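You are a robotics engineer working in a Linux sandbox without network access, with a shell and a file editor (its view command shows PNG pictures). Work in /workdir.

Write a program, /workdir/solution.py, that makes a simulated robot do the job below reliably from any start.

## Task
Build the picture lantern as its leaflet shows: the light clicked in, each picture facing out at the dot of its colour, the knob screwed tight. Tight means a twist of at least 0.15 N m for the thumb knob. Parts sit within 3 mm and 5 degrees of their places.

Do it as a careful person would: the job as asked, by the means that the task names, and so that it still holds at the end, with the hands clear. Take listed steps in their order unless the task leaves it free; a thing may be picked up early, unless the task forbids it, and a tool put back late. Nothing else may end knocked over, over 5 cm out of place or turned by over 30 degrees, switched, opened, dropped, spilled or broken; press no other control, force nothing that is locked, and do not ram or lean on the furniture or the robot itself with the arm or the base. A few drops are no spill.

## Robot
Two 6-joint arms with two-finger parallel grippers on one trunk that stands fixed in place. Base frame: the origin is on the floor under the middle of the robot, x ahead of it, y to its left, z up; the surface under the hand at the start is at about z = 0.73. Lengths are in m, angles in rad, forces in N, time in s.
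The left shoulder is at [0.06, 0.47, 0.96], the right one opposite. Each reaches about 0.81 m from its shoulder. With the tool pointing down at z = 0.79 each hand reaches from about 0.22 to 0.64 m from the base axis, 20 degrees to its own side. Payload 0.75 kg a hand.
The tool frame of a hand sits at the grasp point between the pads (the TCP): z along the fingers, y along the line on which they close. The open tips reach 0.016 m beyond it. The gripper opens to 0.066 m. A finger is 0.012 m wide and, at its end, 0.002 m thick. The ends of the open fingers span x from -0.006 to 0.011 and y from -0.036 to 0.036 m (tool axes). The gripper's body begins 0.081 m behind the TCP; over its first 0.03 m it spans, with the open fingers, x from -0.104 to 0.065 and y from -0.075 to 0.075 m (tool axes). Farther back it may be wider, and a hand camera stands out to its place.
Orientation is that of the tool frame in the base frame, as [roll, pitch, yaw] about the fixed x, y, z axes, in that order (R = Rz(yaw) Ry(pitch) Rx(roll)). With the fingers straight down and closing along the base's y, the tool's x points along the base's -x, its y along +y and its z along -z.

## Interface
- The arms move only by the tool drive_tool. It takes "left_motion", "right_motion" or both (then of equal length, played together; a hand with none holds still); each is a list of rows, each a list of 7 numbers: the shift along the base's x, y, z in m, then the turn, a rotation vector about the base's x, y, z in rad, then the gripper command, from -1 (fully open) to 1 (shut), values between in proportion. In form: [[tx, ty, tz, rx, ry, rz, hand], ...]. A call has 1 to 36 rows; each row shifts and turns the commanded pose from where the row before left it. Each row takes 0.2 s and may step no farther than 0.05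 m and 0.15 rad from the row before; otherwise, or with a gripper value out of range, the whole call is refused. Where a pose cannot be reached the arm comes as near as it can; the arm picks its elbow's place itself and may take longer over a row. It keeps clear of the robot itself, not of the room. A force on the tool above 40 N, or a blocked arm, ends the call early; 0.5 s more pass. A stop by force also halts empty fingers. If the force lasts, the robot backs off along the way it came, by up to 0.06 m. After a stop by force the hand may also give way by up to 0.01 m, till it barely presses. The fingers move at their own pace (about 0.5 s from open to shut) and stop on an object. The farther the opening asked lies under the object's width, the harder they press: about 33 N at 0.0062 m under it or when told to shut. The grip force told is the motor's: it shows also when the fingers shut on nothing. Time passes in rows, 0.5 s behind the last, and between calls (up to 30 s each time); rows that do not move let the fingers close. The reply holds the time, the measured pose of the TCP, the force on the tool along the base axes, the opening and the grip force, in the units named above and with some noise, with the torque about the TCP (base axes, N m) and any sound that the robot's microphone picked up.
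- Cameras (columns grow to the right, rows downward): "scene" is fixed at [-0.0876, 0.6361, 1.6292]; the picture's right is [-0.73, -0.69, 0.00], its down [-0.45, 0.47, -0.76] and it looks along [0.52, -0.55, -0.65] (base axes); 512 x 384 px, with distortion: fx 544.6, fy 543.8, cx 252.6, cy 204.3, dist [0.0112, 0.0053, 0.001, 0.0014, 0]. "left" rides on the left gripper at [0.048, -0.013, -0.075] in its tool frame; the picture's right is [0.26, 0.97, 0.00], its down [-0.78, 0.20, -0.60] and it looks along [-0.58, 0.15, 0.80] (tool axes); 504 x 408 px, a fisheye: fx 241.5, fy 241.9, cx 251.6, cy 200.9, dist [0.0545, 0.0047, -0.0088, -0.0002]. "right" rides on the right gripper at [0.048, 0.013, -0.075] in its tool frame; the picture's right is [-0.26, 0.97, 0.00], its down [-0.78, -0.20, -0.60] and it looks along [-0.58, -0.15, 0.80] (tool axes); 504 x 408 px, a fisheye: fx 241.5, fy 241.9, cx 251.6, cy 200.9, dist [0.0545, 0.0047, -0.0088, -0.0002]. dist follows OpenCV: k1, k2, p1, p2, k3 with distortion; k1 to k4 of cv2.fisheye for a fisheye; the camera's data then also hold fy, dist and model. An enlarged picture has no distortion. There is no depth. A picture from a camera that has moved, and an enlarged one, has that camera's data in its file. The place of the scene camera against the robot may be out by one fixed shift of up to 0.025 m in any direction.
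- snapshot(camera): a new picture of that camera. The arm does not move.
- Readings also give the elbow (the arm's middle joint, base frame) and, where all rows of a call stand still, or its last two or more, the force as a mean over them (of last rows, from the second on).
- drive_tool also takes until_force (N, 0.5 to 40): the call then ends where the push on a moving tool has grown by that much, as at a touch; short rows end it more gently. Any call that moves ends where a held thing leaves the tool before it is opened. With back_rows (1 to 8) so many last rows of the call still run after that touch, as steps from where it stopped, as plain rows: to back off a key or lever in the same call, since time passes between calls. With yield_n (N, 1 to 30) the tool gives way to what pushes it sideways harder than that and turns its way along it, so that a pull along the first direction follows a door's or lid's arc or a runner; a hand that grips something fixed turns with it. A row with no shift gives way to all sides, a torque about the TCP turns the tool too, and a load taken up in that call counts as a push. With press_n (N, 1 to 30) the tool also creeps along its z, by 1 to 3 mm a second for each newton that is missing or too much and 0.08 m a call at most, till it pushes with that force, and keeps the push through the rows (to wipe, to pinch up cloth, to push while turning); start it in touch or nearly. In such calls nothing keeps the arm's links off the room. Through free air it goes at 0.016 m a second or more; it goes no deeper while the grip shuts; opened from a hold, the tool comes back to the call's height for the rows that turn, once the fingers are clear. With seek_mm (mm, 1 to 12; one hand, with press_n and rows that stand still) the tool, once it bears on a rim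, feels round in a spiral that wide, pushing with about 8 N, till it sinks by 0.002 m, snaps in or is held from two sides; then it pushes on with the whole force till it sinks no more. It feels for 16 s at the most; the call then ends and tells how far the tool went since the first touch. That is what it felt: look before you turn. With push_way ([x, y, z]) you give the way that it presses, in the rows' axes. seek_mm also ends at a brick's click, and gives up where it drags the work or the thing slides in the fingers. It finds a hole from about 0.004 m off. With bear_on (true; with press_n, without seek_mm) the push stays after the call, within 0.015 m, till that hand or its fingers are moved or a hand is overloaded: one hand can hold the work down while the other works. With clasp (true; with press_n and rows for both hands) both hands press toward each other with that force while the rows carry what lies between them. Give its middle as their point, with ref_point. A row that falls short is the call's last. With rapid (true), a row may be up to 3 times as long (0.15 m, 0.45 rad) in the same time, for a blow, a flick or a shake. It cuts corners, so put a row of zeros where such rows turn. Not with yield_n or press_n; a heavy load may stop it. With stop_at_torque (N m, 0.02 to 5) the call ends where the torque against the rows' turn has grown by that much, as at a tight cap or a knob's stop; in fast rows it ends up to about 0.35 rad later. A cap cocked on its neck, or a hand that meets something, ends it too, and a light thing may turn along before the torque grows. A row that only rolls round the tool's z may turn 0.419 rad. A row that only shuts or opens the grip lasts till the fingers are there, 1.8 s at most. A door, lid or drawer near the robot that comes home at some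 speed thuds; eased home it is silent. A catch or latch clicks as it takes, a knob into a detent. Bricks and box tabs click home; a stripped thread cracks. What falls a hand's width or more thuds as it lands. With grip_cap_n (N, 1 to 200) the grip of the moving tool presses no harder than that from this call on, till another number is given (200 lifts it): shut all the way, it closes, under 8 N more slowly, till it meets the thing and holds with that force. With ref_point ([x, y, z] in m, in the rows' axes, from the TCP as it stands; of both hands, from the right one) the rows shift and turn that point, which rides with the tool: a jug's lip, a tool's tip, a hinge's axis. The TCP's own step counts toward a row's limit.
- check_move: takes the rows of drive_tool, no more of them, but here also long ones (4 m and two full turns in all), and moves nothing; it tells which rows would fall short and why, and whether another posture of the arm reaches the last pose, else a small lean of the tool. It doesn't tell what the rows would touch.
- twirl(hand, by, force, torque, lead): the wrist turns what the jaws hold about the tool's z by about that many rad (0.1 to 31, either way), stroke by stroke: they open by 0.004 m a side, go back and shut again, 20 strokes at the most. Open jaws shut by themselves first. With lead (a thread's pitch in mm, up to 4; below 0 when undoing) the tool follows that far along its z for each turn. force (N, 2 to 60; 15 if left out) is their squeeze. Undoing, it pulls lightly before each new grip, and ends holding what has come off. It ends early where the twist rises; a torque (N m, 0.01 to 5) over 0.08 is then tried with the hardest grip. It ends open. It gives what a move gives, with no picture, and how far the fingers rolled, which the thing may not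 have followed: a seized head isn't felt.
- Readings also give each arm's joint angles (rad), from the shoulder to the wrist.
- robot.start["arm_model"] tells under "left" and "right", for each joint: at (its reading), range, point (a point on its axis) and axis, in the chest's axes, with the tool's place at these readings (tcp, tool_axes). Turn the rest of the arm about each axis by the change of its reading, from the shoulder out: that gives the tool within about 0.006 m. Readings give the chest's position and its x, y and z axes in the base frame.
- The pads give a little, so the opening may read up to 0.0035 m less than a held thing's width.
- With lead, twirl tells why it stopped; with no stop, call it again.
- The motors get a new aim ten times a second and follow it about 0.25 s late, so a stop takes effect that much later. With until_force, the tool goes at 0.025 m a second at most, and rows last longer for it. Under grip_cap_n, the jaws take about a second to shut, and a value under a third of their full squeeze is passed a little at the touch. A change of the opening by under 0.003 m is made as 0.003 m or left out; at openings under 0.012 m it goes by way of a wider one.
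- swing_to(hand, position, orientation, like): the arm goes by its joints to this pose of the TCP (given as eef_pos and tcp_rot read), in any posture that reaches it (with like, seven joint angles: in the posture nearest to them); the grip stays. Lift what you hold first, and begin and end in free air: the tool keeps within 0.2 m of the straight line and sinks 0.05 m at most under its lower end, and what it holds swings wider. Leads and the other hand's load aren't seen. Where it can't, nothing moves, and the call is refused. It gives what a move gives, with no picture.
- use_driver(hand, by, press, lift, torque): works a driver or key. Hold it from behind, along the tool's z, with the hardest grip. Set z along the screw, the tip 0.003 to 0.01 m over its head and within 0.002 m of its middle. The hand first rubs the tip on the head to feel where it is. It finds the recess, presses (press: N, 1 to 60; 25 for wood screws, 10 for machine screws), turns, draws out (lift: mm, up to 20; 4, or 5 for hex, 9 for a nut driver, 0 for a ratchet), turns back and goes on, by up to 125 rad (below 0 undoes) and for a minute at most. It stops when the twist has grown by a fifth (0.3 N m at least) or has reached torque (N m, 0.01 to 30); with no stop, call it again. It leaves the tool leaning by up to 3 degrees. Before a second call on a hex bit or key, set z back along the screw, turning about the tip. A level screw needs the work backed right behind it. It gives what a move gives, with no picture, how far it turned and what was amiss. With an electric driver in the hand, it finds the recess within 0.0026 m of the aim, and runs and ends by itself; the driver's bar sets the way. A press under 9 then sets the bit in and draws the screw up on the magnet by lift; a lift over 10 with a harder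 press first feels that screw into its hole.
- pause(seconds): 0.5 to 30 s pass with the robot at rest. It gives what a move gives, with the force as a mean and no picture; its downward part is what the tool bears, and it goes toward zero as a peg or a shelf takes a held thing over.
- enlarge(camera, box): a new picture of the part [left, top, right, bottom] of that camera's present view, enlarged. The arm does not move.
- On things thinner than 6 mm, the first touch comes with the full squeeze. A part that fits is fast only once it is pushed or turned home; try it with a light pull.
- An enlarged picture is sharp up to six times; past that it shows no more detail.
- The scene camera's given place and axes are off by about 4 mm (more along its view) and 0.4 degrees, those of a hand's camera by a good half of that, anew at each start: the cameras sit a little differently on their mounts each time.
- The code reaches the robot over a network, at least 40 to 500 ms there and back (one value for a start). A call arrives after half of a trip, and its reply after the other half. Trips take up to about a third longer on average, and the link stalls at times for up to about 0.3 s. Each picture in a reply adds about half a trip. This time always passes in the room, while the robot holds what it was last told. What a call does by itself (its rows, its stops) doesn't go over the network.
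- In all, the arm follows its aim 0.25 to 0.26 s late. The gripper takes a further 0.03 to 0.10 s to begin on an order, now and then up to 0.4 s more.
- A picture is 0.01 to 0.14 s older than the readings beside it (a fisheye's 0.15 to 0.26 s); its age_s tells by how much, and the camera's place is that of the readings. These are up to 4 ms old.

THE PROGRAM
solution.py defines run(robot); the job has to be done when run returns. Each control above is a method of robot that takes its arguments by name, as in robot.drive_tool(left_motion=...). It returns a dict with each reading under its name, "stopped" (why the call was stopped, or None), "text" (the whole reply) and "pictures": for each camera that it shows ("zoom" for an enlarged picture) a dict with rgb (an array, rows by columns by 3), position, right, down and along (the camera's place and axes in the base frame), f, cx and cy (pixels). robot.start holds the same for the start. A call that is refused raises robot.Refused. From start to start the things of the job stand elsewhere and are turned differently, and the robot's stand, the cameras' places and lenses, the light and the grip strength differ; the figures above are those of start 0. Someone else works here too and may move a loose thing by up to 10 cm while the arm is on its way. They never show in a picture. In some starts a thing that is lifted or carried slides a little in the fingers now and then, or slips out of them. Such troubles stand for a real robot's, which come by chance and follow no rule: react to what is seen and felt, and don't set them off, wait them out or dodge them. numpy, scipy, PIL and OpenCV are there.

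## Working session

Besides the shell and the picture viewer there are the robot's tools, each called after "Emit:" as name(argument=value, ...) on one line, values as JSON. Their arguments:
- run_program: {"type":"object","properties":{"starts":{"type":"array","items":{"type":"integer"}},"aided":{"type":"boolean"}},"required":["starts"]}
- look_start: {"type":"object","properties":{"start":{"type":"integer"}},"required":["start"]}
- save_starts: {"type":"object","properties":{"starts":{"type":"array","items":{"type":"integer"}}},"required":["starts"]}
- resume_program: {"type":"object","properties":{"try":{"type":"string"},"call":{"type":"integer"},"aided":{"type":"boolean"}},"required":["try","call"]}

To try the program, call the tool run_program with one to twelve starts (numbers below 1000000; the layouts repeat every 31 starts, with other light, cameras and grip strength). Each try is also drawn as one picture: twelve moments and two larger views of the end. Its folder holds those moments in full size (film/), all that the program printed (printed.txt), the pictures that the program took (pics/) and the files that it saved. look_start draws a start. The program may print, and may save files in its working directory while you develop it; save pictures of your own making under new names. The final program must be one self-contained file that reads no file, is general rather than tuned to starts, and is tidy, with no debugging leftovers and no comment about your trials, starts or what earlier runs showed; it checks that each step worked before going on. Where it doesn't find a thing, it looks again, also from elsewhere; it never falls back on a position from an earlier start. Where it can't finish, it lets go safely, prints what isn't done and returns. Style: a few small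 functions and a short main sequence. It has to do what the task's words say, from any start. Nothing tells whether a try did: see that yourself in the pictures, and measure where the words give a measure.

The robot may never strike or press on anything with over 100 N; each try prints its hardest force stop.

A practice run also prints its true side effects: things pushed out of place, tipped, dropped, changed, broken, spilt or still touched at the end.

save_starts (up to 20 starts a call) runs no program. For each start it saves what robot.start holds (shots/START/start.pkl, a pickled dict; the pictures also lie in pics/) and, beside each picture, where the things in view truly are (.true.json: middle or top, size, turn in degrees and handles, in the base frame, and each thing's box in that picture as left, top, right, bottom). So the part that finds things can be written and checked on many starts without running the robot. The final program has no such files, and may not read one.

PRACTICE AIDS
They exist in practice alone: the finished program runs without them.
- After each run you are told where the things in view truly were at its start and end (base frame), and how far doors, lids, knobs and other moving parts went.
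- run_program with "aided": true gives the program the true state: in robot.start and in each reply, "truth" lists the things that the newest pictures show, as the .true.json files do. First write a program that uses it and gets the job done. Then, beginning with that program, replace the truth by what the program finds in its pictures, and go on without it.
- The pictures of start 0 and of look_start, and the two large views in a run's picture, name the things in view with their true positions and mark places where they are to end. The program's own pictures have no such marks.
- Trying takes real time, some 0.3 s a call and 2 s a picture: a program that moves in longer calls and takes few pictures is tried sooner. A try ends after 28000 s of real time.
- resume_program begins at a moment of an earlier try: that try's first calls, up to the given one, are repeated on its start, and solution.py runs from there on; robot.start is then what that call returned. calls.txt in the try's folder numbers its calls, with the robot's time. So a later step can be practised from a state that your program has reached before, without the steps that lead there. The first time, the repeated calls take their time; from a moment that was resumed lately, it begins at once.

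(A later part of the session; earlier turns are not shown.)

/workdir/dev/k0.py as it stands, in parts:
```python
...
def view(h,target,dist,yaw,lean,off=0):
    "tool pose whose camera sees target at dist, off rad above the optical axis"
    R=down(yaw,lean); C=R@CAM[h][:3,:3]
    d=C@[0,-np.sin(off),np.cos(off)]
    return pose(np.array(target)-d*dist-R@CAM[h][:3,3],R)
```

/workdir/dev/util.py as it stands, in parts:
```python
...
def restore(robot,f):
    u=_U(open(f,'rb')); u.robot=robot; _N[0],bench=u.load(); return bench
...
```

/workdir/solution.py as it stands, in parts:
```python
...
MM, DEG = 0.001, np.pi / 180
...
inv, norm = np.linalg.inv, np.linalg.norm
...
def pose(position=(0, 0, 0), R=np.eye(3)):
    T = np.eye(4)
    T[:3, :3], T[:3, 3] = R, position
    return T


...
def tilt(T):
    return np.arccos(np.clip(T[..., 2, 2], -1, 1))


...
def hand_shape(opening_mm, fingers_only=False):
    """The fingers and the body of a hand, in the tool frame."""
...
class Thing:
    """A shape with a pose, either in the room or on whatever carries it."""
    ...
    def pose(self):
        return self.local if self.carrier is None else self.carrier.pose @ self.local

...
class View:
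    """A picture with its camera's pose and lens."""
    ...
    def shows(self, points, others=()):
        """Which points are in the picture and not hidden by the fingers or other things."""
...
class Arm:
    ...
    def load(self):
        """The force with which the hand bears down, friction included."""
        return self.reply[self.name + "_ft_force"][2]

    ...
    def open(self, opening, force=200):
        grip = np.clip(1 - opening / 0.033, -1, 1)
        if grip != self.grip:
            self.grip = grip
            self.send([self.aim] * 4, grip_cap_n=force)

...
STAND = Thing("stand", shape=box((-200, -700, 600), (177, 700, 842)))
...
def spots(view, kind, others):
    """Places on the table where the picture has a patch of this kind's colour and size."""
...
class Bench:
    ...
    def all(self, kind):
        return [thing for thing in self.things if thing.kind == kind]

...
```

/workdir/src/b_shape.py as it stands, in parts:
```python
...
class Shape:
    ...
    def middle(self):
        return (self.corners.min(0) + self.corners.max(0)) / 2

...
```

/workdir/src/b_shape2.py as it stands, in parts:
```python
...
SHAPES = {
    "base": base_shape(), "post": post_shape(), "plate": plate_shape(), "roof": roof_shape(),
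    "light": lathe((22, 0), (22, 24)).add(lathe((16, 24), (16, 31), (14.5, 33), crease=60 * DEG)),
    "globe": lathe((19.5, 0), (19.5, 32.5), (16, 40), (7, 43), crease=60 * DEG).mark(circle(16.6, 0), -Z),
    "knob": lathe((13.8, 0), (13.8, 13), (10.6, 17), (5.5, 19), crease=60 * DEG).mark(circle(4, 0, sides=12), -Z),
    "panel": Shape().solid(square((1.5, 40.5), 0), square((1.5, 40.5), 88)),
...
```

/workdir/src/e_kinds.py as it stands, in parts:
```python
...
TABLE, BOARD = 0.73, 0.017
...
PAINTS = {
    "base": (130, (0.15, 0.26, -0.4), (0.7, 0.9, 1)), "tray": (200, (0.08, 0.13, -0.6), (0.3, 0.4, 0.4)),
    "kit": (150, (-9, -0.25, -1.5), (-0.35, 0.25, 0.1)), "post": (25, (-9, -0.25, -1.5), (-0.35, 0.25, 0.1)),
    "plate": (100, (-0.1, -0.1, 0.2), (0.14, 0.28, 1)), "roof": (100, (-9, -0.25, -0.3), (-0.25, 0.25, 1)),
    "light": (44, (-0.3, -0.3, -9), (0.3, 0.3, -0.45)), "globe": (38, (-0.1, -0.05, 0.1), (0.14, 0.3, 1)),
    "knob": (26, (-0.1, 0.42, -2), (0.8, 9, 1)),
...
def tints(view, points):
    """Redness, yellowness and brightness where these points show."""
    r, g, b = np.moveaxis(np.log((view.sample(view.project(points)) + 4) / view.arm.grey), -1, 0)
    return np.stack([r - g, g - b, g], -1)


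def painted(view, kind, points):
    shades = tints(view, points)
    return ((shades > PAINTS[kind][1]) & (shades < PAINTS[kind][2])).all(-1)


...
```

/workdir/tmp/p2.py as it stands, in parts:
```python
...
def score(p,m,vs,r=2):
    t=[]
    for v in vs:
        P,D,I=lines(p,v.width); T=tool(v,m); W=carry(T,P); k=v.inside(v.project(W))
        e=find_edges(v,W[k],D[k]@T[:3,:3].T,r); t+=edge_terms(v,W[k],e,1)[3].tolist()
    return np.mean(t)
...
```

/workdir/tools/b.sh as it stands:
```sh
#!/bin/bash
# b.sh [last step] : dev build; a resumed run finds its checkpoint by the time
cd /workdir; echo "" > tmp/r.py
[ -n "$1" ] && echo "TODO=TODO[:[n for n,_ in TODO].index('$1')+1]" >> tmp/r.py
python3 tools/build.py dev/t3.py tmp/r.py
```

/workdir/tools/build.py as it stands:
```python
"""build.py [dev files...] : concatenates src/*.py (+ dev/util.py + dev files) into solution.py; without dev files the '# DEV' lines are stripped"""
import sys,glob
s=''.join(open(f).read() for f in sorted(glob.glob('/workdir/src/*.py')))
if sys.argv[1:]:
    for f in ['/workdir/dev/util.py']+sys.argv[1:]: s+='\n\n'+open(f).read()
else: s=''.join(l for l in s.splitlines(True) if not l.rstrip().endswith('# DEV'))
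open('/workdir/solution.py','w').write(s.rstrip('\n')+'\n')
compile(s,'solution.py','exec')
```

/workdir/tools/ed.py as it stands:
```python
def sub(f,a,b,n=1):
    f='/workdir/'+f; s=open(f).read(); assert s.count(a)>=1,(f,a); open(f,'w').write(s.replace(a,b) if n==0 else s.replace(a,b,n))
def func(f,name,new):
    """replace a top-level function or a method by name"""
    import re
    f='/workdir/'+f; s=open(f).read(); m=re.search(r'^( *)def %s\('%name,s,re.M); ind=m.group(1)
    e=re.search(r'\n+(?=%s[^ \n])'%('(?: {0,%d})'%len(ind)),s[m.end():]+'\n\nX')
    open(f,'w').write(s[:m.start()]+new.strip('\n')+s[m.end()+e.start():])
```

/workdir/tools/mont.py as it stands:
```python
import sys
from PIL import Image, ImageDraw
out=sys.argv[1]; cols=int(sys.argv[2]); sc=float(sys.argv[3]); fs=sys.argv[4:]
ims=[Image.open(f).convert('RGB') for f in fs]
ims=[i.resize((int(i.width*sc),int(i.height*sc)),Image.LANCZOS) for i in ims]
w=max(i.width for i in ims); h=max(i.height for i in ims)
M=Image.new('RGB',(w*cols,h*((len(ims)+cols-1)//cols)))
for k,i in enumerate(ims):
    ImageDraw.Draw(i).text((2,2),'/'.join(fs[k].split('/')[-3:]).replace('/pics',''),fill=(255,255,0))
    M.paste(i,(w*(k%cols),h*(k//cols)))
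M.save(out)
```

View /workdir/tmp/m.png

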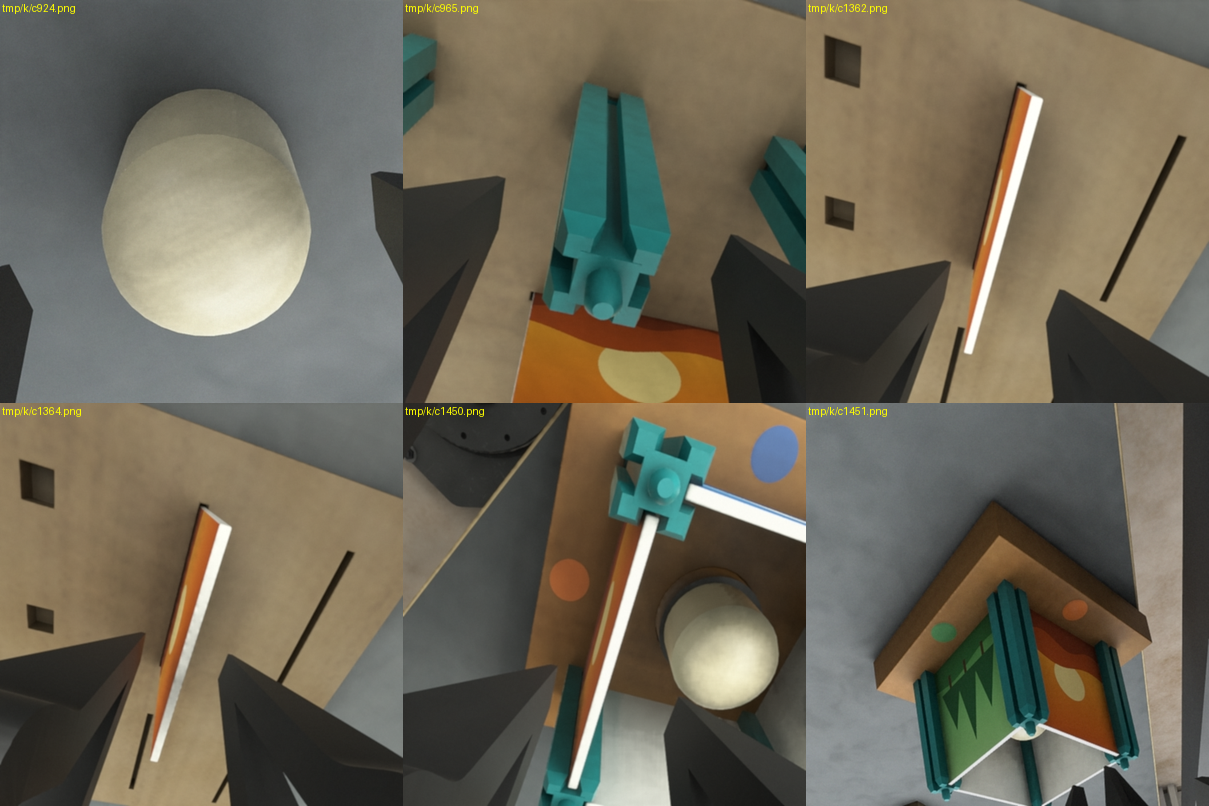

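```bash
cd /workdir; python3 tools/mont.py tmp/m.png 3 0.85 runs/057_start20/pics/{092,105,109,118,135,141}_right.png; cat runs/057_start20/pics/092_right.json | head -c 700; echo; for r in runs/0{48,52,55}_*; do echo -n "$(basename $r): $(grep -cE 'spot .*\] light' $r/log.txt) find@$(grep find $r/ck.txt | cut -d' ' -f2) | "; done; for r in runs/057_*; do echo -n "$(basename $r): $(grep -c snapshot $r/calls.txt) | "; done
```

```text
{"position": [0.4053, -0.3313, 1.0394], "right": [0.1633, 0.9799, 0.1147], "down": [0.5884, -0.1901, 0.7859], "along": [0.7919, -0.0608, -0.6077], "f": 241.5, "cx": 251.6, "cy": 200.9, "fy": 241.9, "dist": [0.0545, 0.0047, -0.0088, -0.0002], "model": "fisheye", "age_s": 0.238}
048_start35: 5 find@92 | 048_start37: 3 find@102 | 048_start38: 6 find@106 | 048_start40: 6 find@93 | 048_start41: 4 find@117 | 048_start43: 3 find@82 | 048_start45: 1 find@165 | 048_start47: 12 find@146 | 048_start62: 3 find@94 | 048_start63: 6 find@112 | 048_start64: 4 find@120 | 048_start75: 6 find@99 | 052_start65: 12 find@108 | 052_start67: 6 find@98 | 052_start69: 6 find@105 | 052_start70: 12 find@135 | 052_start71: 6 find@97 | 052_start73: 3 find@90 | 052_start74: 3 find@90 | 052_start77: 10 find@107 | 052_start78: 6 find@165 | 052_start79: 6 find@121 | 052_start80: 6 find@108 | 052_start81: 6 find@143 | 055_start100: 78 find@278 | 055_start101: 6 find@101 | 055_start102: 6 find@92 | 055_start104: 4 find@91 | 055_start68: 2 find@90 | 055_start72: 6 find@121 | 055_start76: 3 find@142 | 055_start94: 6 find@107 | 055_start95: 2 find@94 | 055_start96: 12 find@110 | 055_start97: 5 find@121 | 055_start98: 6 find@101 | 057_start20: 155 | 057_start21: 43 | 057_start22: 34 | 057_start23: 38 | 057_start24: 47 | 057_start25: 29 | 057_start26: 36 | 057_start27: 42 | 057_start28: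 34 | 057_start29: 45 | 057_start30: 33 | 
```

View /workdir/tmp/m.png

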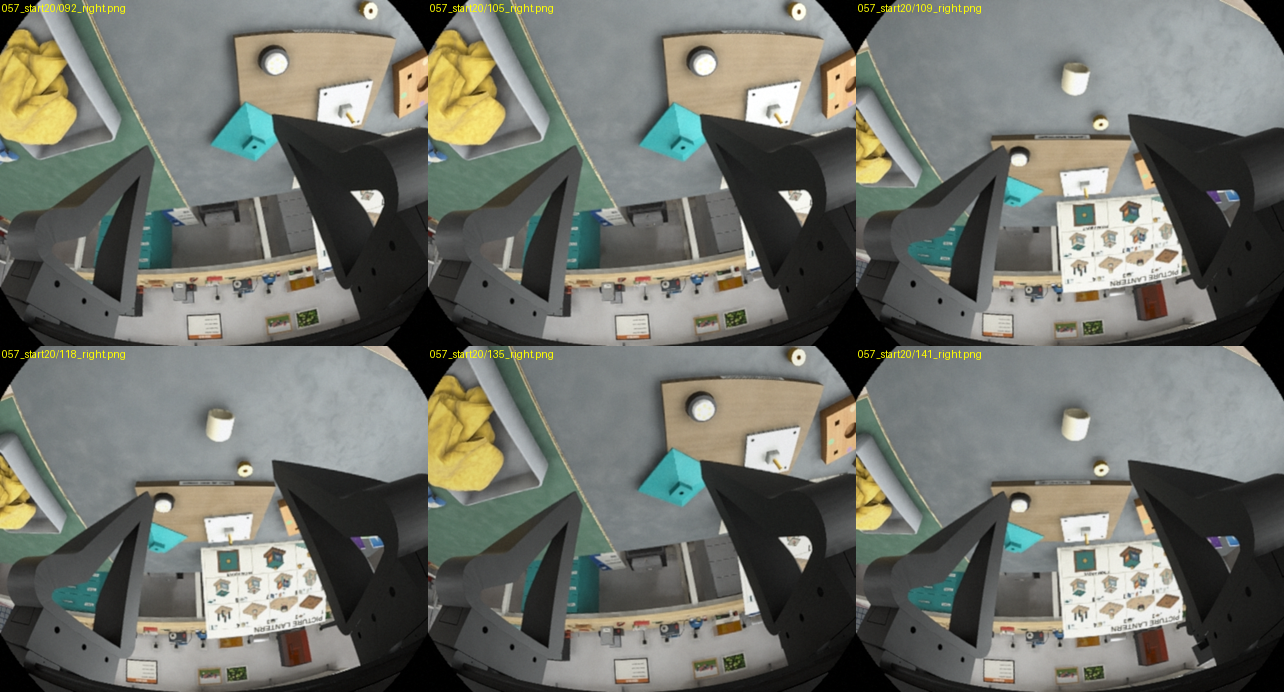

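```bash
cd /workdir; bash tools/b.sh; cp solution.py tmp/dev.py; cp tmp/final_v2.py solution.py; cat > tools/lightset.py <<'EOF'
import sys,glob,pickle,json,os,numpy as np,cv2,types
S={'__name__':'sol'}; exec(compile(open('/workdir/tmp/dev.py').read(),'dev.py','exec'),S); globals().update({k:v for k,v in S.items() if not k.startswith('__')})
def loadv(f):
    d=pickle.load(open(f,'rb')); v=View.__new__(View); v.__dict__.update(d); v.rgb=cv2.imdecode(d['png'],1)[...,::-1].astype(np.float32); v.smooth=cv2.GaussianBlur(v.rgb,(0,0),.7); v.fields={}
    v.arm=types.SimpleNamespace(grey=d['grey']); v.blockers=[Thing('fingers',d['tool'],shape=hand_shape(round(d['width']/MM),True)),STAND]; return v
def data():
    for r in sorted(glob.glob('runs/0[45]*_start*')):
        if not os.path.exists(r+'/ck_find.pkl') or not os.path.exists(r+'/ck_cal.pkl'): continue
        try: b=restore(None,r+'/ck_find.pkl')
        except Exception as e: continue
        ck={l.split()[0]:int(l.split()[1]) for l in open(r+'/ck.txt')}
        vs=[]
        for f in sorted(glob.glob(r+'/v/*.pkl')):
            n=int(os.path.basename(f)[:4])
            if ck['cal']<n<=ck['find']:
                v=loadv(f)
                if v.fisheye: vs.append(v)
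        yield r[5:],b,vs
if __name__=='__main__':
  for r,b,vs in data():
    out=[]
    for kind in ('light','globe','knob','roof','plate'):
        t,=b.all(kind); o=[]
        for v in vs[:9]:
            others=[x for x in b.things if x is not t]
            if v.shows(t.corners).mean()<.7 or norm(t.middle-v.pose[:3,3])>.48: continue
            sp=spots(v,kind,[x for x in others if x.kind in('base','rack','post','panel')]); d=[norm((p-t.middle)[:2]) for p in sp]
            o.append(next((str(i) for i,x in enumerate(d) if x<.02+.45*t.shape.radius+.008),'-'))
        out.append('%s(%d) %s'%(kind,tilt(t.pose)/DEG,''.join(o)))
    print(r,' '.join('%-18s'%x for x in out))
EOF
python3 tools/lightset.py
```

```text
048_start35 light(0) 22211     globe(36) 00       knob(0) 00000      roof(0) 000        plate(0) 00000    
048_start37 light(0) 2--2-     globe(1) 001       knob(1) 000        roof(12) 000       plate(0) 00       
048_start38 light(1) --22      globe(174) --0     knob(0) 00-        roof(11) 00        plate(0) 0000     
048_start40 light(1) --        globe(2) 0         knob(91) 0         roof(0)            plate(0) 00       
048_start41 light(178) --0-01  globe(40) 001-01   knob(0) 000000     roof(12) 000       plate(0)          
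048_start43 light(0) 22        globe(85)          knob(0) 00         roof(12) 00        plate(9)          
048_start45 light(0) -200-0    globe(2) -------   knob(179) ---      roof(0) 000        plate(0)          
048_start47 light(1) ----22-2  globe(0)           knob(1) 21100-000  roof(0) 0000       plate(1) 0000000  
048_start62 light(0) 22        globe(1) -00       knob(0) 001        roof(0) 00         plate(0)          
048_start63 light(0) ---       globe(1) 00        knob(0) 0          roof(0) 000        plate(0) 00000    
048_start64 light(0) -2201-    globe(175) -0      knob(89) 0000      roof(10) 0000      plate(0) 000000   
048_start75 light(1) ---22     globe(39) 00       knob(0) 00         roof(11) 000       plate(0) 00000    
052_start65 light(0) --2       globe(0) 00000     knob(0) 11-        roof(0) 00         plate(0) 00       
052_start67 light(1) --2       globe(89) 0        knob(89) 0         roof(11) 00        plate(0) 0        
052_start69 light(1) --        globe(2) 2         knob(0) 00-        roof(11) 00        plate(0) 00       
052_start70 light(0) -------   globe(1) ---       knob(42) 0000      roof(11) 0000      plate(0) ---0-0-- 
052_start71 light(1) --        globe(2) 0         knob(91) 0         roof(0)            plate(0) 00       
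052_start73 light(0) 221       globe(39) 000      knob(0) 0          roof(0)            plate(1) 00       
052_start74 light(0) 222       globe(1) 0         knob(1) 000        roof(12) 00        plate(0) 0        
052_start77 light(6) --        globe(174) --      knob(0) 00         roof(0) 00         plate(0) 0000     
052_start78 light(1) ---222-2  globe(2)           knob(1) 22200-000  roof(0) 0000       plate(0) 0000000  
052_start79 light(178) --1-01  globe(38) 12111-   knob(46) 0000000   roof(9) 000        plate(0)          
052_start80 light(1) --22      globe(1)           knob(2) 00000      roof(0) 00         plate(0)          
052_start81 light(0) 2221      globe(42) 0000-10  knob(179) 000      roof(0) 0000       plate(0) 000000   
055_start100 light(1) --22-2    globe(2) 2         knob(0) 0-0        roof(11) 000       plate(0) 00000    
055_start101 light(1) ---22     globe(1) 00        knob(41) 00        roof(10) 000       plate(0) 00000    
055_start102 light(1) --        globe(39) 00       knob(0) 0          roof(0)            plate(0) 00       
055_start104 light(1) -20       globe(38) 000      knob(0) 0          roof(0)            plate(0) 00       
055_start68 light(0) 1-222     globe(2) 00        knob(1) 01         roof(12) 000       plate(0) 00       
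055_start72 light(1) ---1      globe(40) 111101   knob(1) 000000     roof(12) 000       plate(0)          
055_start76 light(0) 2220020   globe(2) 1---11-2  knob(178) ---      roof(0) 0000       plate(0) 000      
055_start94 light(0) ---       globe(1) 00        knob(0) 0          roof(0) 000        plate(0) 00       
055_start95 light(1) 11100     globe(2) 00        knob(90) 00        roof(10) 000       plate(0) 00       
055_start96 light(0) --22      globe(0) 100001    knob(0) 00-0       roof(0) 00         plate(0) 000      
055_start97 light(0) -221221   globe(90) ---      knob(0) 00000000   roof(0) 0000       plate(0) 000      
055_start98 light(1) --22      globe(44) 00       knob(89) 00        roof(12) 00        plate(0) 00       
```

```bash
cd /workdir; cat > tmp/x.py <<'EOF'
import sys; sys.path.insert(0,'tools')
from lightset import *
import collections
C=[]
for r,b,vs in data():
    for kind in ('light','globe','knob'):
        t,=b.all(kind); others=[x for x in b.things if x.kind in('base','rack','post','panel')]
        for v in vs[:9]:
            if v.shows(t.corners,[x for x in b.things if x is not t and x.kind!='tray']).mean()<.8 or norm(t.middle-v.pose[:3,3])>.48: continue
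            step,height=0.004,TABLE+SHAPES[kind].middle[2]+BOARD/2
            grid=np.stack(np.meshgrid(np.arange(0.2,0.65+SHAPES[kind].radius,step),np.arange(-0.62,0.62,step),[height]),-1)[:,:,0]
            vis=v.shows(grid.reshape(-1,3),others).reshape(grid.shape[:2])&(norm(grid-v.pose[:3,3],axis=2)<.5)
            C.append((r,kind,t.middle,round(tilt(t.pose)/DEG),grid,tints(v,grid),vis))
pickle.dump(C,open('tmp/lightset.pkl','wb')); print(collections.Counter(c[1] for c in C))
EOF
python3 tmp/x.py; cat > tmp/y.py <<'EOF'
import pickle,numpy as np,cv2,collections
from numpy.linalg import norm
C=pickle.load(open('/workdir/tmp/lightset.pkl','rb'))
P={"light": (44, (-0.3, -0.3, -9), (0.3, 0.3, -0.45)), "globe": (38, (-0.1, -0.05, 0.1), (0.14, 0.3, 1)),"knob": (26, (-0.1, 0.42, -2), (0.8, 9, 1))}
def rng(s,lo,hi): return ((s>lo)&(s<hi)).all(-1)
def ev(kind,f,w,thr=.07,verbose=False):
    R=collections.Counter(); miss=[]
    for r,k,mid,tl,grid,s,vis in C:
        if k!=kind: continue
        mask=f(s)&vis; size=round(P[kind][0]/4)
        i,o=(cv2.blur(mask.astype(np.float32),(n,n)) for n in(size,2*size)); score=i-w*o; found=[]
        while len(found)<3 and score.max()>thr:
            found.append(grid.reshape(-1,3)[score.argmax()]); score[norm(grid-found[-1],axis=2)<P[kind][0]*.001]=0
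        k=next((j for j,p in enumerate(found) if norm((p-mid)[:2])<.03),'-'); R[k]+=1
        if k=='-': miss.append((r[4:],tl))
    return [R[k] for k in(0,1,2,'-')],(collections.Counter(miss) if verbose else '')
if __name__=='__main__':
  dark=lambda s:rng(s,*P['light'][1:]); 
  for name,f in (('dark',dark),('dark|white.15',lambda s:dark(s)|rng(s,(-.3,-.3,.15),(.14,.2,9))),('dark|white.05',lambda s:dark(s)|rng(s,(-.3,-.3,.05),(.1,.13,9))),('dark|white.25',lambda s:dark(s)|rng(s,(-.3,-.3,.25),(.1,.13,9))),('d.6|w.15',lambda s:rng(s,(-.3,-.3,-9),(.3,.3,-.6))|rng(s,(-.3,-.3,.15),(.1,.13,9)))):
    print(name,[(w,ev('light',f,w)[0]) for w in(.8,1.1,1.4,1.8)])
  for k in('globe','knob'): print(k,[(w,ev(k,lambda s:rng(s,*P[k][1:]),w)[0]) for w in(.8,1.1,1.4,1.8)])
EOF
python3 tmp/y.py
```

```text
Counter({'light': 147, 'knob': 110, 'globe': 74})
dark [(0.8, [7, 13, 47, 80]), (1.1, [10, 11, 48, 78]), (1.4, [11, 6, 55, 75]), (1.8, [11, 26, 41, 69])]
dark|white.15 [(0.8, [45, 34, 26, 42]), (1.1, [91, 32, 4, 20]), (1.4, [90, 33, 5, 19]), (1.8, [86, 23, 13, 25])]
dark|white.05 [(0.8, [66, 27, 14, 40]), (1.1, [107, 19, 7, 14]), (1.4, [114, 15, 3, 15]), (1.8, [97, 18, 11, 21])]
dark|white.25 [(0.8, [17, 22, 27, 81]), (1.1, [73, 32, 10, 32]), (1.4, [96, 18, 10, 23]), (1.8, [90, 13, 17, 27])]
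d.6|w.15 [(0.8, [11, 22, 17, 97]), (1.1, [51, 31, 33, 32]), (1.4, [102, 22, 12, 11]), (1.8, [105, 21, 10, 11])]
globe [(0.8, [48, 11, 0, 15]), (1.1, [52, 8, 1, 13]), (1.4, [46, 14, 3, 11]), (1.8, [44, 15, 6, 9])]
knob [(0.8, [93, 4, 0, 13]), (1.1, [94, 3, 0, 13]), (1.4, [96, 2, 0, 12]), (1.8, [93, 6, 4, 7])]
```

```bash
cd /workdir; cat > tmp/z.py <<'EOF'
import sys; sys.path.insert(0,'tmp')
from y import *
dark=lambda s,t=-.45:rng(s,(-.3,-.3,-9),(.3,.3,t))
def mk(t,lo,hi,near):
    def f(s):
        d=dark(s,t); return d|rng(s,lo,hi)&(cv2.blur(d.astype(np.float32),(11,11))>near)
    return f
for t in(-.45,-.55):
  for name,lo,hi in(('globe',*P['globe'][1:]),('w.05',(-.3,-.3,.05),(.1,.13,9)),('w.1',(-.3,-.3,.1),(.1,.15,9)),('w0',(-.3,-.3,0),(.1,.13,9)),('w-.1',(-.3,-.3,-.1),(.1,.13,9))):
    for near in(.05,.12): print(t,name,near,[(w,ev('light',mk(t,lo,hi,near),w)[0]) for w in(1.1,1.3,1.5)])
print(ev('light',mk(-.45,(-.3,-.3,.05),(.1,.13,9),.05),1.3,verbose=True))
for k in('globe','knob'): print(k,ev(k,lambda s:rng(s,*P[k][1:]),1.3,verbose=True),ev(k,lambda s:rng(s,*P[k][1:]),.8,verbose=True))
EOF
python3 tmp/z.py
```

```text
-0.45 globe 0.05 [(1.1, [102, 19, 11, 15]), (1.3, [113, 21, 4, 9]), (1.5, [119, 13, 2, 13])]
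-0.45 globe 0.12 [(1.1, [76, 22, 21, 28]), (1.3, [80, 27, 18, 22]), (1.5, [90, 30, 11, 16])]
-0.45 w.05 0.05 [(1.1, [90, 32, 11, 14]), (1.3, [107, 25, 5, 10]), (1.5, [115, 16, 3, 13])]
-0.45 w.05 0.12 [(1.1, [73, 26, 18, 30]), (1.3, [82, 24, 18, 23]), (1.5, [88, 31, 14, 14])]
-0.45 w.1 0.05 [(1.1, [91, 25, 13, 18]), (1.3, [103, 28, 7, 9]), (1.5, [112, 18, 4, 13])]
-0.45 w.1 0.12 [(1.1, [68, 28, 23, 28]), (1.3, [74, 32, 19, 22]), (1.5, [84, 30, 16, 17])]
-0.45 w0 0.05 [(1.1, [100, 29, 7, 11]), (1.3, [113, 19, 4, 11]), (1.5, [123, 10, 2, 12])]
-0.45 w0 0.12 [(1.1, [77, 22, 20, 28]), (1.3, [85, 27, 18, 17]), (1.5, [94, 32, 8, 13])]
-0.45 w-.1 0.05 [(1.1, [112, 20, 4, 11]), (1.3, [118, 15, 4, 10]), (1.5, [125, 7, 3, 12])]
-0.45 w-.1 0.12 [(1.1, [87, 23, 14, 23]), (1.3, [94, 25, 14, 14]), (1.5, [106, 21, 7, 13])]
-0.55 globe 0.05 [(1.1, [79, 19, 26, 23]), (1.3, [89, 24, 15, 19]), (1.5, [103, 20, 11, 13])]
-0.55 globe 0.12 [(1.1, [58, 23, 33, 33]), (1.3, [69, 22, 26, 30]), (1.5, [74, 23, 22, 28])]
-0.55 w.05 0.05 [(1.1, [76, 22, 21, 28]), (1.3, [85, 25, 17, 20]), (1.5, [99, 28, 10, 10])]
-0.55 w.05 0.12 [(1.1, [55, 28, 28, 36]), (1.3, [69, 21, 25, 32]), (1.5, [75, 22, 22, 28])]
-0.55 w.1 0.05 [(1.1, [72, 23, 26, 26]), (1.3, [82, 25, 21, 19]), (1.5, [97, 23, 13, 14])]
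-0.55 w.1 0.12 [(1.1, [53, 25, 33, 36]), (1.3, [62, 27, 27, 31]), (1.5, [71, 24, 24, 28])]
-0.55 w0 0.05 [(1.1, [78, 23, 19, 27]), (1.3, [89, 25, 20, 13]), (1.5, [103, 32, 2, 10])]
-0.55 w0 0.12 [(1.1, [63, 25, 22, 37]), (1.3, [73, 19, 23, 32]), (1.5, [79, 24, 19, 25])]
-0.55 w-.1 0.05 [(1.1, [91, 18, 18, 20]), (1.3, [98, 26, 14, 9]), (1.5, [113, 22, 3, 9])]
-0.55 w-.1 0.12 [(1.1, [69, 23, 19, 36]), (1.3, [82, 20, 14, 31]), (1.5, [91, 19, 19, 18])]
([107, 25, 5, 10], Counter({('start45', 0): 5, ('start64', 1): 2, ('start77', 6): 2, ('start81', 1): 1}))
globe ([48, 12, 2, 12], Counter({('start38', 174): 2, ('start70', 1): 2, ('start81', 42): 2, ('start97', 90): 2, ('start41', 41): 1, ('start45', 2): 1, ('start62', 2): 1, ('start72', 40): 1})) ([48, 11, 0, 15], Counter({('start70', 1): 3, ('start97', 90): 3, ('start38', 174): 2, ('start81', 42): 2, ('start41', 41): 1, ('start45', 2): 1, ('start62', 2): 1, ('start64', 176): 1, ('start72', 40): 1}))
knob ([95, 2, 1, 12], Counter({('start76', 179): 3, ('start45', 179): 2, ('start38', 1): 1, ('start47', 1): 1, ('start65', 0): 1, ('start69', 0): 1, ('start78', 1): 1, ('start100', 1): 1, ('start96', 1): 1})) ([93, 4, 0, 13], Counter({('start45', 179): 3, ('start76', 179): 3, ('start38', 1): 1, ('start47', 1): 1, ('start65', 0): 1, ('start69', 0): 1, ('start78', 1): 1, ('start100', 1): 1, ('start96', 1): 1}))
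```

```bash
cd /workdir; cat > tmp/e.py <<'EOF'
import sys; sys.path.insert(0,'tools')
from ed import sub, func
func('src/e_kinds.py','spots','''def spots(view, kind, others):
    """Places on the table where the picture has a patch of this kind's colour and size; the light's white top counts with its dark body."""
    step, height = 0.004, TABLE + SHAPES[kind].middle[2] + BOARD / 2
    grid = np.stack(np.meshgrid(np.arange(0.2, 0.65 + SHAPES[kind].radius, step), np.arange(-0.62, 0.62, step), [height]), -1)[:, :, 0]
    mask, size = painted(view, kind, grid), round(PAINTS[kind][0] * MM / step)
    if kind == "light":
        mask |= painted(view, "globe", grid) & (cv2.blur(mask.astype(np.float32), (size, size)) > 0.05)
    mask &= norm(grid - view.pose[:3, 3], axis=2) < 0.5
    mask[mask] = view.shows(grid[mask], others)
    inner, outer = (cv2.blur(mask.astype(np.float32), (n, n)) for n in (size, 2 * size))
    score, found = inner - (1.3 if kind == "light" else 0.8) * outer, []
    while len(found) < 3 and score.max() > 0.07:
        found.append(grid.reshape(-1, 3)[score.argmax()])
        score[norm(grid - found[-1], axis=2) < PAINTS[kind][0] * MM] = 0
    return found
''')
EOF
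python3 tmp/e.py; sed -n '/^def spots/,/^def paint_share/p' src/e_kinds.py; bash tools/b.sh find
```

```text
def spots(view, kind, others):
    """Places on the table where the picture has a patch of this kind's colour and size; the light's white top counts with its dark body."""
    step, height = 0.004, TABLE + SHAPES[kind].middle[2] + BOARD / 2
    grid = np.stack(np.meshgrid(np.arange(0.2, 0.65 + SHAPES[kind].radius, step), np.arange(-0.62, 0.62, step), [height]), -1)[:, :, 0]
    mask, size = painted(view, kind, grid), round(PAINTS[kind][0] * MM / step)
    if kind == "light":
        mask |= painted(view, "globe", grid) & (cv2.blur(mask.astype(np.float32), (size, size)) > 0.05)
    mask &= norm(grid - view.pose[:3, 3], axis=2) < 0.5
    mask[mask] = view.shows(grid[mask], others)
    inner, outer = (cv2.blur(mask.astype(np.float32), (n, n)) for n in (size, 2 * size))
    score, found = inner - (1.3 if kind == "light" else 0.8) * outer, []
    while len(found) < 3 and score.max() > 0.07:
        found.append(grid.reshape(-1, 3)[score.argmax()])
        score[norm(grid - found[-1], axis=2) < PAINTS[kind][0] * MM] = 0
    return found


def paint_share(view, thing, others):
```

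Emit:
run_program(starts=[20,100,41,45])

```text
start 20: the program ran to its end; ended at 206 s after 98 calls; force stops 0; side effects: none; picture: runs/058_start20/film.png
truly, at the start (base frame, m): lantern base middle [0.588, 0.128, 0.743], turned -150.0 degrees; corner post middle [0.54, 0.475, 0.79], turned -90.0 degrees; corner post middle [0.54, 0.415, 0.79], turned -90.0 degrees; corner post middle [0.54, 0.355, 0.79], turned -90.0 degrees; corner post middle [0.54, 0.295, 0.79], turned -90.0 degrees; blue picture panel middle [0.683, 0.445, 0.779], turned -90.0 degrees; orange picture panel middle [0.61, 0.445, 0.779], turned -90.0 degrees; green picture panel middle [0.61, 0.325, 0.779], turned -90.0 degrees; purple picture panel middle [0.683, 0.325, 0.779], turned -90.0 degrees; light globe middle [0.368, -0.133, 0.749], turned -94.0 degrees; ceiling plate middle [0.649, -0.083, 0.772], turned -172.0 degrees; lantern roof middle [0.697, -0.273, 0.764], turned 141.0 degrees; light module middle [0.54, -0.235, 0.752], turned 180.0 degrees; thumb knob middle [0.458, -0.076, 0.739], turned 110.0 degrees; lantern roof board middle [0.61, -0.145, 0.738], turned -90.0 degrees; lantern wall board middle [0.61, 0.385, 0.738], turned -90.0 degrees
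truly, at the end (base frame, m): lantern base middle [0.588, 0.128, 0.743], turned -150.0 degrees; corner post middle [0.54, 0.475, 0.79], turned -90.0 degrees; corner post middle [0.54, 0.415, 0.79], turned -90.0 degrees; corner post middle [0.54, 0.355, 0.79], turned -90.0 degrees; corner post middle [0.54, 0.295, 0.79], turned -90.0 degrees; blue picture panel middle [0.683, 0.445, 0.779], turned -90.0 degrees; orange picture panel middle [0.61, 0.445, 0.779], turned -90.0 degrees; green picture panel middle [0.61, 0.325, 0.779], turned -90.0 degrees; purple picture panel middle [0.683, 0.325, 0.779], turned -90.0 degrees; light globe middle [0.368, -0.133, 0.749], turned -94.0 degrees; ceiling plate middle [0.584, -0.091, 0.772], turned -171.0 degrees; lantern roof middle [0.697, -0.273, 0.764], turned 141.0 degrees; light module middle [0.54, -0.235, 0.752], turned 180.0 degrees; thumb knob middle [0.458, -0.076, 0.739], turned 110.0 degrees; lantern roof board middle [0.61, -0.145, 0.738], turned -90.0 degrees; lantern wall board middle [0.61, 0.385, 0.738], turned -90.0 degrees
done

start 100: the program ran to its end; ended at 491 s after 277 calls; force stops 0; side effects: none; picture: runs/058_start100/film.png
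truly, at the start (base frame, m): lantern base middle [0.595, 0.115, 0.743], turned -99.0 degrees; corner post middle [0.49, 0.475, 0.79], turned -90.0 degrees; corner post middle [0.49, 0.415, 0.79], turned -90.0 degrees; corner post middle [0.49, 0.355, 0.79], turned -90.0 degrees; corner post middle [0.49, 0.295, 0.79], turned -90.0 degrees; blue picture panel middle [0.633, 0.445, 0.779], turned -90.0 degrees; orange picture panel middle [0.56, 0.445, 0.779], turned -90.0 degrees; green picture panel middle [0.56, 0.325, 0.779], turned -90.0 degrees; purple picture panel middle [0.633, 0.325, 0.779], turned -90.0 degrees; light globe middle [0.439, 0.034, 0.751], turned -63.0 degrees; ceiling plate middle [0.6, -0.07, 0.772], turned -90.0 degrees; lantern roof middle [0.625, -0.298, 0.763], turned -153.0 degrees; light module middle [0.49, -0.235, 0.752], turned 180.0 degrees; thumb knob middle [0.432, -0.076, 0.739], turned -167.0 degrees; lantern roof board middle [0.56, -0.145, 0.738], turned -90.0 degrees; lantern wall board middle [0.56, 0.385, 0.738], turned -90.0 degrees
truly, at the end (base frame, m): lantern base middle [0.595, 0.115, 0.743], turned -99.0 degrees; corner post middle [0.49, 0.475, 0.79], turned -90.0 degrees; corner post middle [0.49, 0.415, 0.79], turned -90.0 degrees; corner post middle [0.49, 0.355, 0.79], turned -90.0 degrees; corner post middle [0.49, 0.295, 0.79], turned -90.0 degrees; blue picture panel middle [0.633, 0.445, 0.779], turned -90.0 degrees; orange picture panel middle [0.56, 0.445, 0.779], turned -90.0 degrees; green picture panel middle [0.56, 0.325, 0.779], turned -90.0 degrees; purple picture panel middle [0.633, 0.325, 0.779], turned -90.0 degrees; light globe middle [0.439, 0.034, 0.751], turned -63.0 degrees;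 ceiling plate middle [0.6, -0.07, 0.772], turned -90.0 degrees; lantern roof middle [0.625, -0.298, 0.763], turned -153.0 degrees; light module middle [0.49, -0.235, 0.752], turned 180.0 degrees; thumb knob middle [0.432, -0.076, 0.739], turned -167.0 degrees; lantern wall board middle [0.56, 0.385, 0.738], turned -90.0 degrees; lantern roof board middle [0.56, -0.145, 0.738], turned -90.0 degrees
trouble: can't find the light
done

start 41: the program ran to its end; ended at 184 s after 85 calls; force stops 0; side effects: none; picture: runs/058_start41/film.png
truly, at the start (base frame, m): lantern base middle [0.592, 0.096, 0.743], turned -97.0 degrees; corner post middle [0.54, 0.425, 0.79], turned -90.0 degrees; corner post middle [0.54, 0.365, 0.79], turned -90.0 degrees; corner post middle [0.54, 0.305, 0.79], turned -90.0 degrees; corner post middle [0.54, 0.245, 0.79], turned -90.0 degrees; blue picture panel middle [0.682, 0.395, 0.779], turned -90.0 degrees; orange picture panel middle [0.61, 0.395, 0.779], turned -90.0 degrees; green picture panel middle [0.61, 0.275, 0.779], turned -90.0 degrees; purple picture panel middle [0.682, 0.275, 0.779], turned -90.0 degrees; light globe middle [0.553, -0.192, 0.768], turned 101.0 degrees; ceiling plate middle [0.65, -0.12, 0.772], turned -90.0 degrees; lantern roof middle [0.731, -0.309, 0.762], turned 17.0 degrees; light module middle [0.517, -0.362, 0.747], turned -55.0 degrees; thumb knob middle [0.52, -0.129, 0.756], turned -88.0 degrees; lantern wall board middle [0.61, 0.335, 0.738], turned -90.0 degrees; lantern roof board middle [0.61, -0.195, 0.738], turned -90.0 degrees
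truly, at the end (base frame, m): lantern base middle [0.592, 0.096, 0.743], turned -97.0 degrees; corner post middle [0.54, 0.425, 0.79], turned -90.0 degrees; corner post middle [0.54, 0.365, 0.79], turned -90.0 degrees; corner post middle [0.54, 0.305, 0.79], turned -90.0 degrees; corner post middle [0.54, 0.245, 0.79], turned -90.0 degrees; blue picture panel middle [0.682, 0.395, 0.779], turned -90.0 degrees; orange picture panel middle [0.61, 0.395, 0.779], turned -90.0 degrees; green picture panel middle [0.61, 0.275, 0.779], turned -90.0 degrees; purple picture panel middle [0.682, 0.275, 0.779], turned -90.0 degrees; light globe middle [0.553, -0.192, 0.768], turned 101.0 degrees; ceiling plate middle [0.65, -0.12, 0.772], turned -90.0 degrees; lantern roof middle [0.731, -0.309, 0.762], turned 17.0 degrees; light module middle [0.517, -0.362, 0.747], turned -55.0 degrees; thumb knob middle [0.52, -0.129, 0.756], turned -88.0 degrees; lantern roof board middle [0.61, -0.195, 0.738], turned -90.0 degrees; lantern wall board middle [0.61, 0.335, 0.738], turned -90.0 degrees
done

start 45: the program ran to its end; ended at 281 s after 161 calls; force stops 0; side effects: none; picture: runs/058_start45/film.png
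truly, at the start (base frame, m): lantern base middle [0.598, 0.037, 0.743], turned 159.0 degrees; corner post middle [0.49, 0.375, 0.79], turned -90.0 degrees; corner post middle [0.49, 0.315, 0.79], turned -90.0 degrees; corner post middle [0.49, 0.255, 0.79], turned -90.0 degrees; corner post middle [0.49, 0.195, 0.79], turned -90.0 degrees; blue picture panel middle [0.633, 0.345, 0.779], turned -90.0 degrees; orange picture panel middle [0.56, 0.345, 0.779], turned -90.0 degrees; green picture panel middle [0.56, 0.225, 0.779], turned -90.0 degrees; purple picture panel middle [0.633, 0.225, 0.779], turned -90.0 degrees; light globe middle [0.439, -0.037, 0.751], turned -116.0 degrees; ceiling plate middle [0.626, -0.167, 0.772], turned -6.0 degrees; lantern roof middle [0.638, -0.376, 0.764], turned 8.0 degrees; light module middle [0.511, -0.415, 0.747], turned 82.0 degrees; thumb knob middle [0.41, -0.119, 0.739], turned -89.0 degrees; lantern roof board middle [0.561, -0.233, 0.738], turned -92.0 degrees
truly, at the end (base frame, m): lantern base middle [0.598, 0.037, 0.743], turned 159.0 degrees; corner post middle [0.49, 0.375, 0.79], turned -90.0 degrees; corner post middle [0.49, 0.315, 0.79], turned -90.0 degrees; corner post middle [0.49, 0.255, 0.79], turned -90.0 degrees; corner post middle [0.49, 0.195, 0.79], turned -90.0 degrees; blue picture panel middle [0.633, 0.345, 0.779], turned -90.0 degrees; orange picture panel middle [0.56, 0.345, 0.779], turned -90.0 degrees; green picture panel middle [0.56, 0.225, 0.779], turned -90.0 degrees; purple picture panel middle [0.633, 0.225, 0.779], turned -90.0 degrees; light globe middle [0.439, -0.037, 0.751], turned -116.0 degrees; ceiling plate middle [0.626, -0.167, 0.772], turned -6.0 degrees; lantern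 roof middle [0.638, -0.376, 0.764], turned 8.0 degrees; light module middle [0.511, -0.415, 0.747], turned 82.0 degrees; thumb knob middle [0.41, -0.119, 0.739], turned -89.0 degrees; lantern roof board middle [0.561, -0.233, 0.738], turned -92.0 degrees; lantern wall board middle [0.56, 0.285, 0.738], turned -90.0 degrees
done
```

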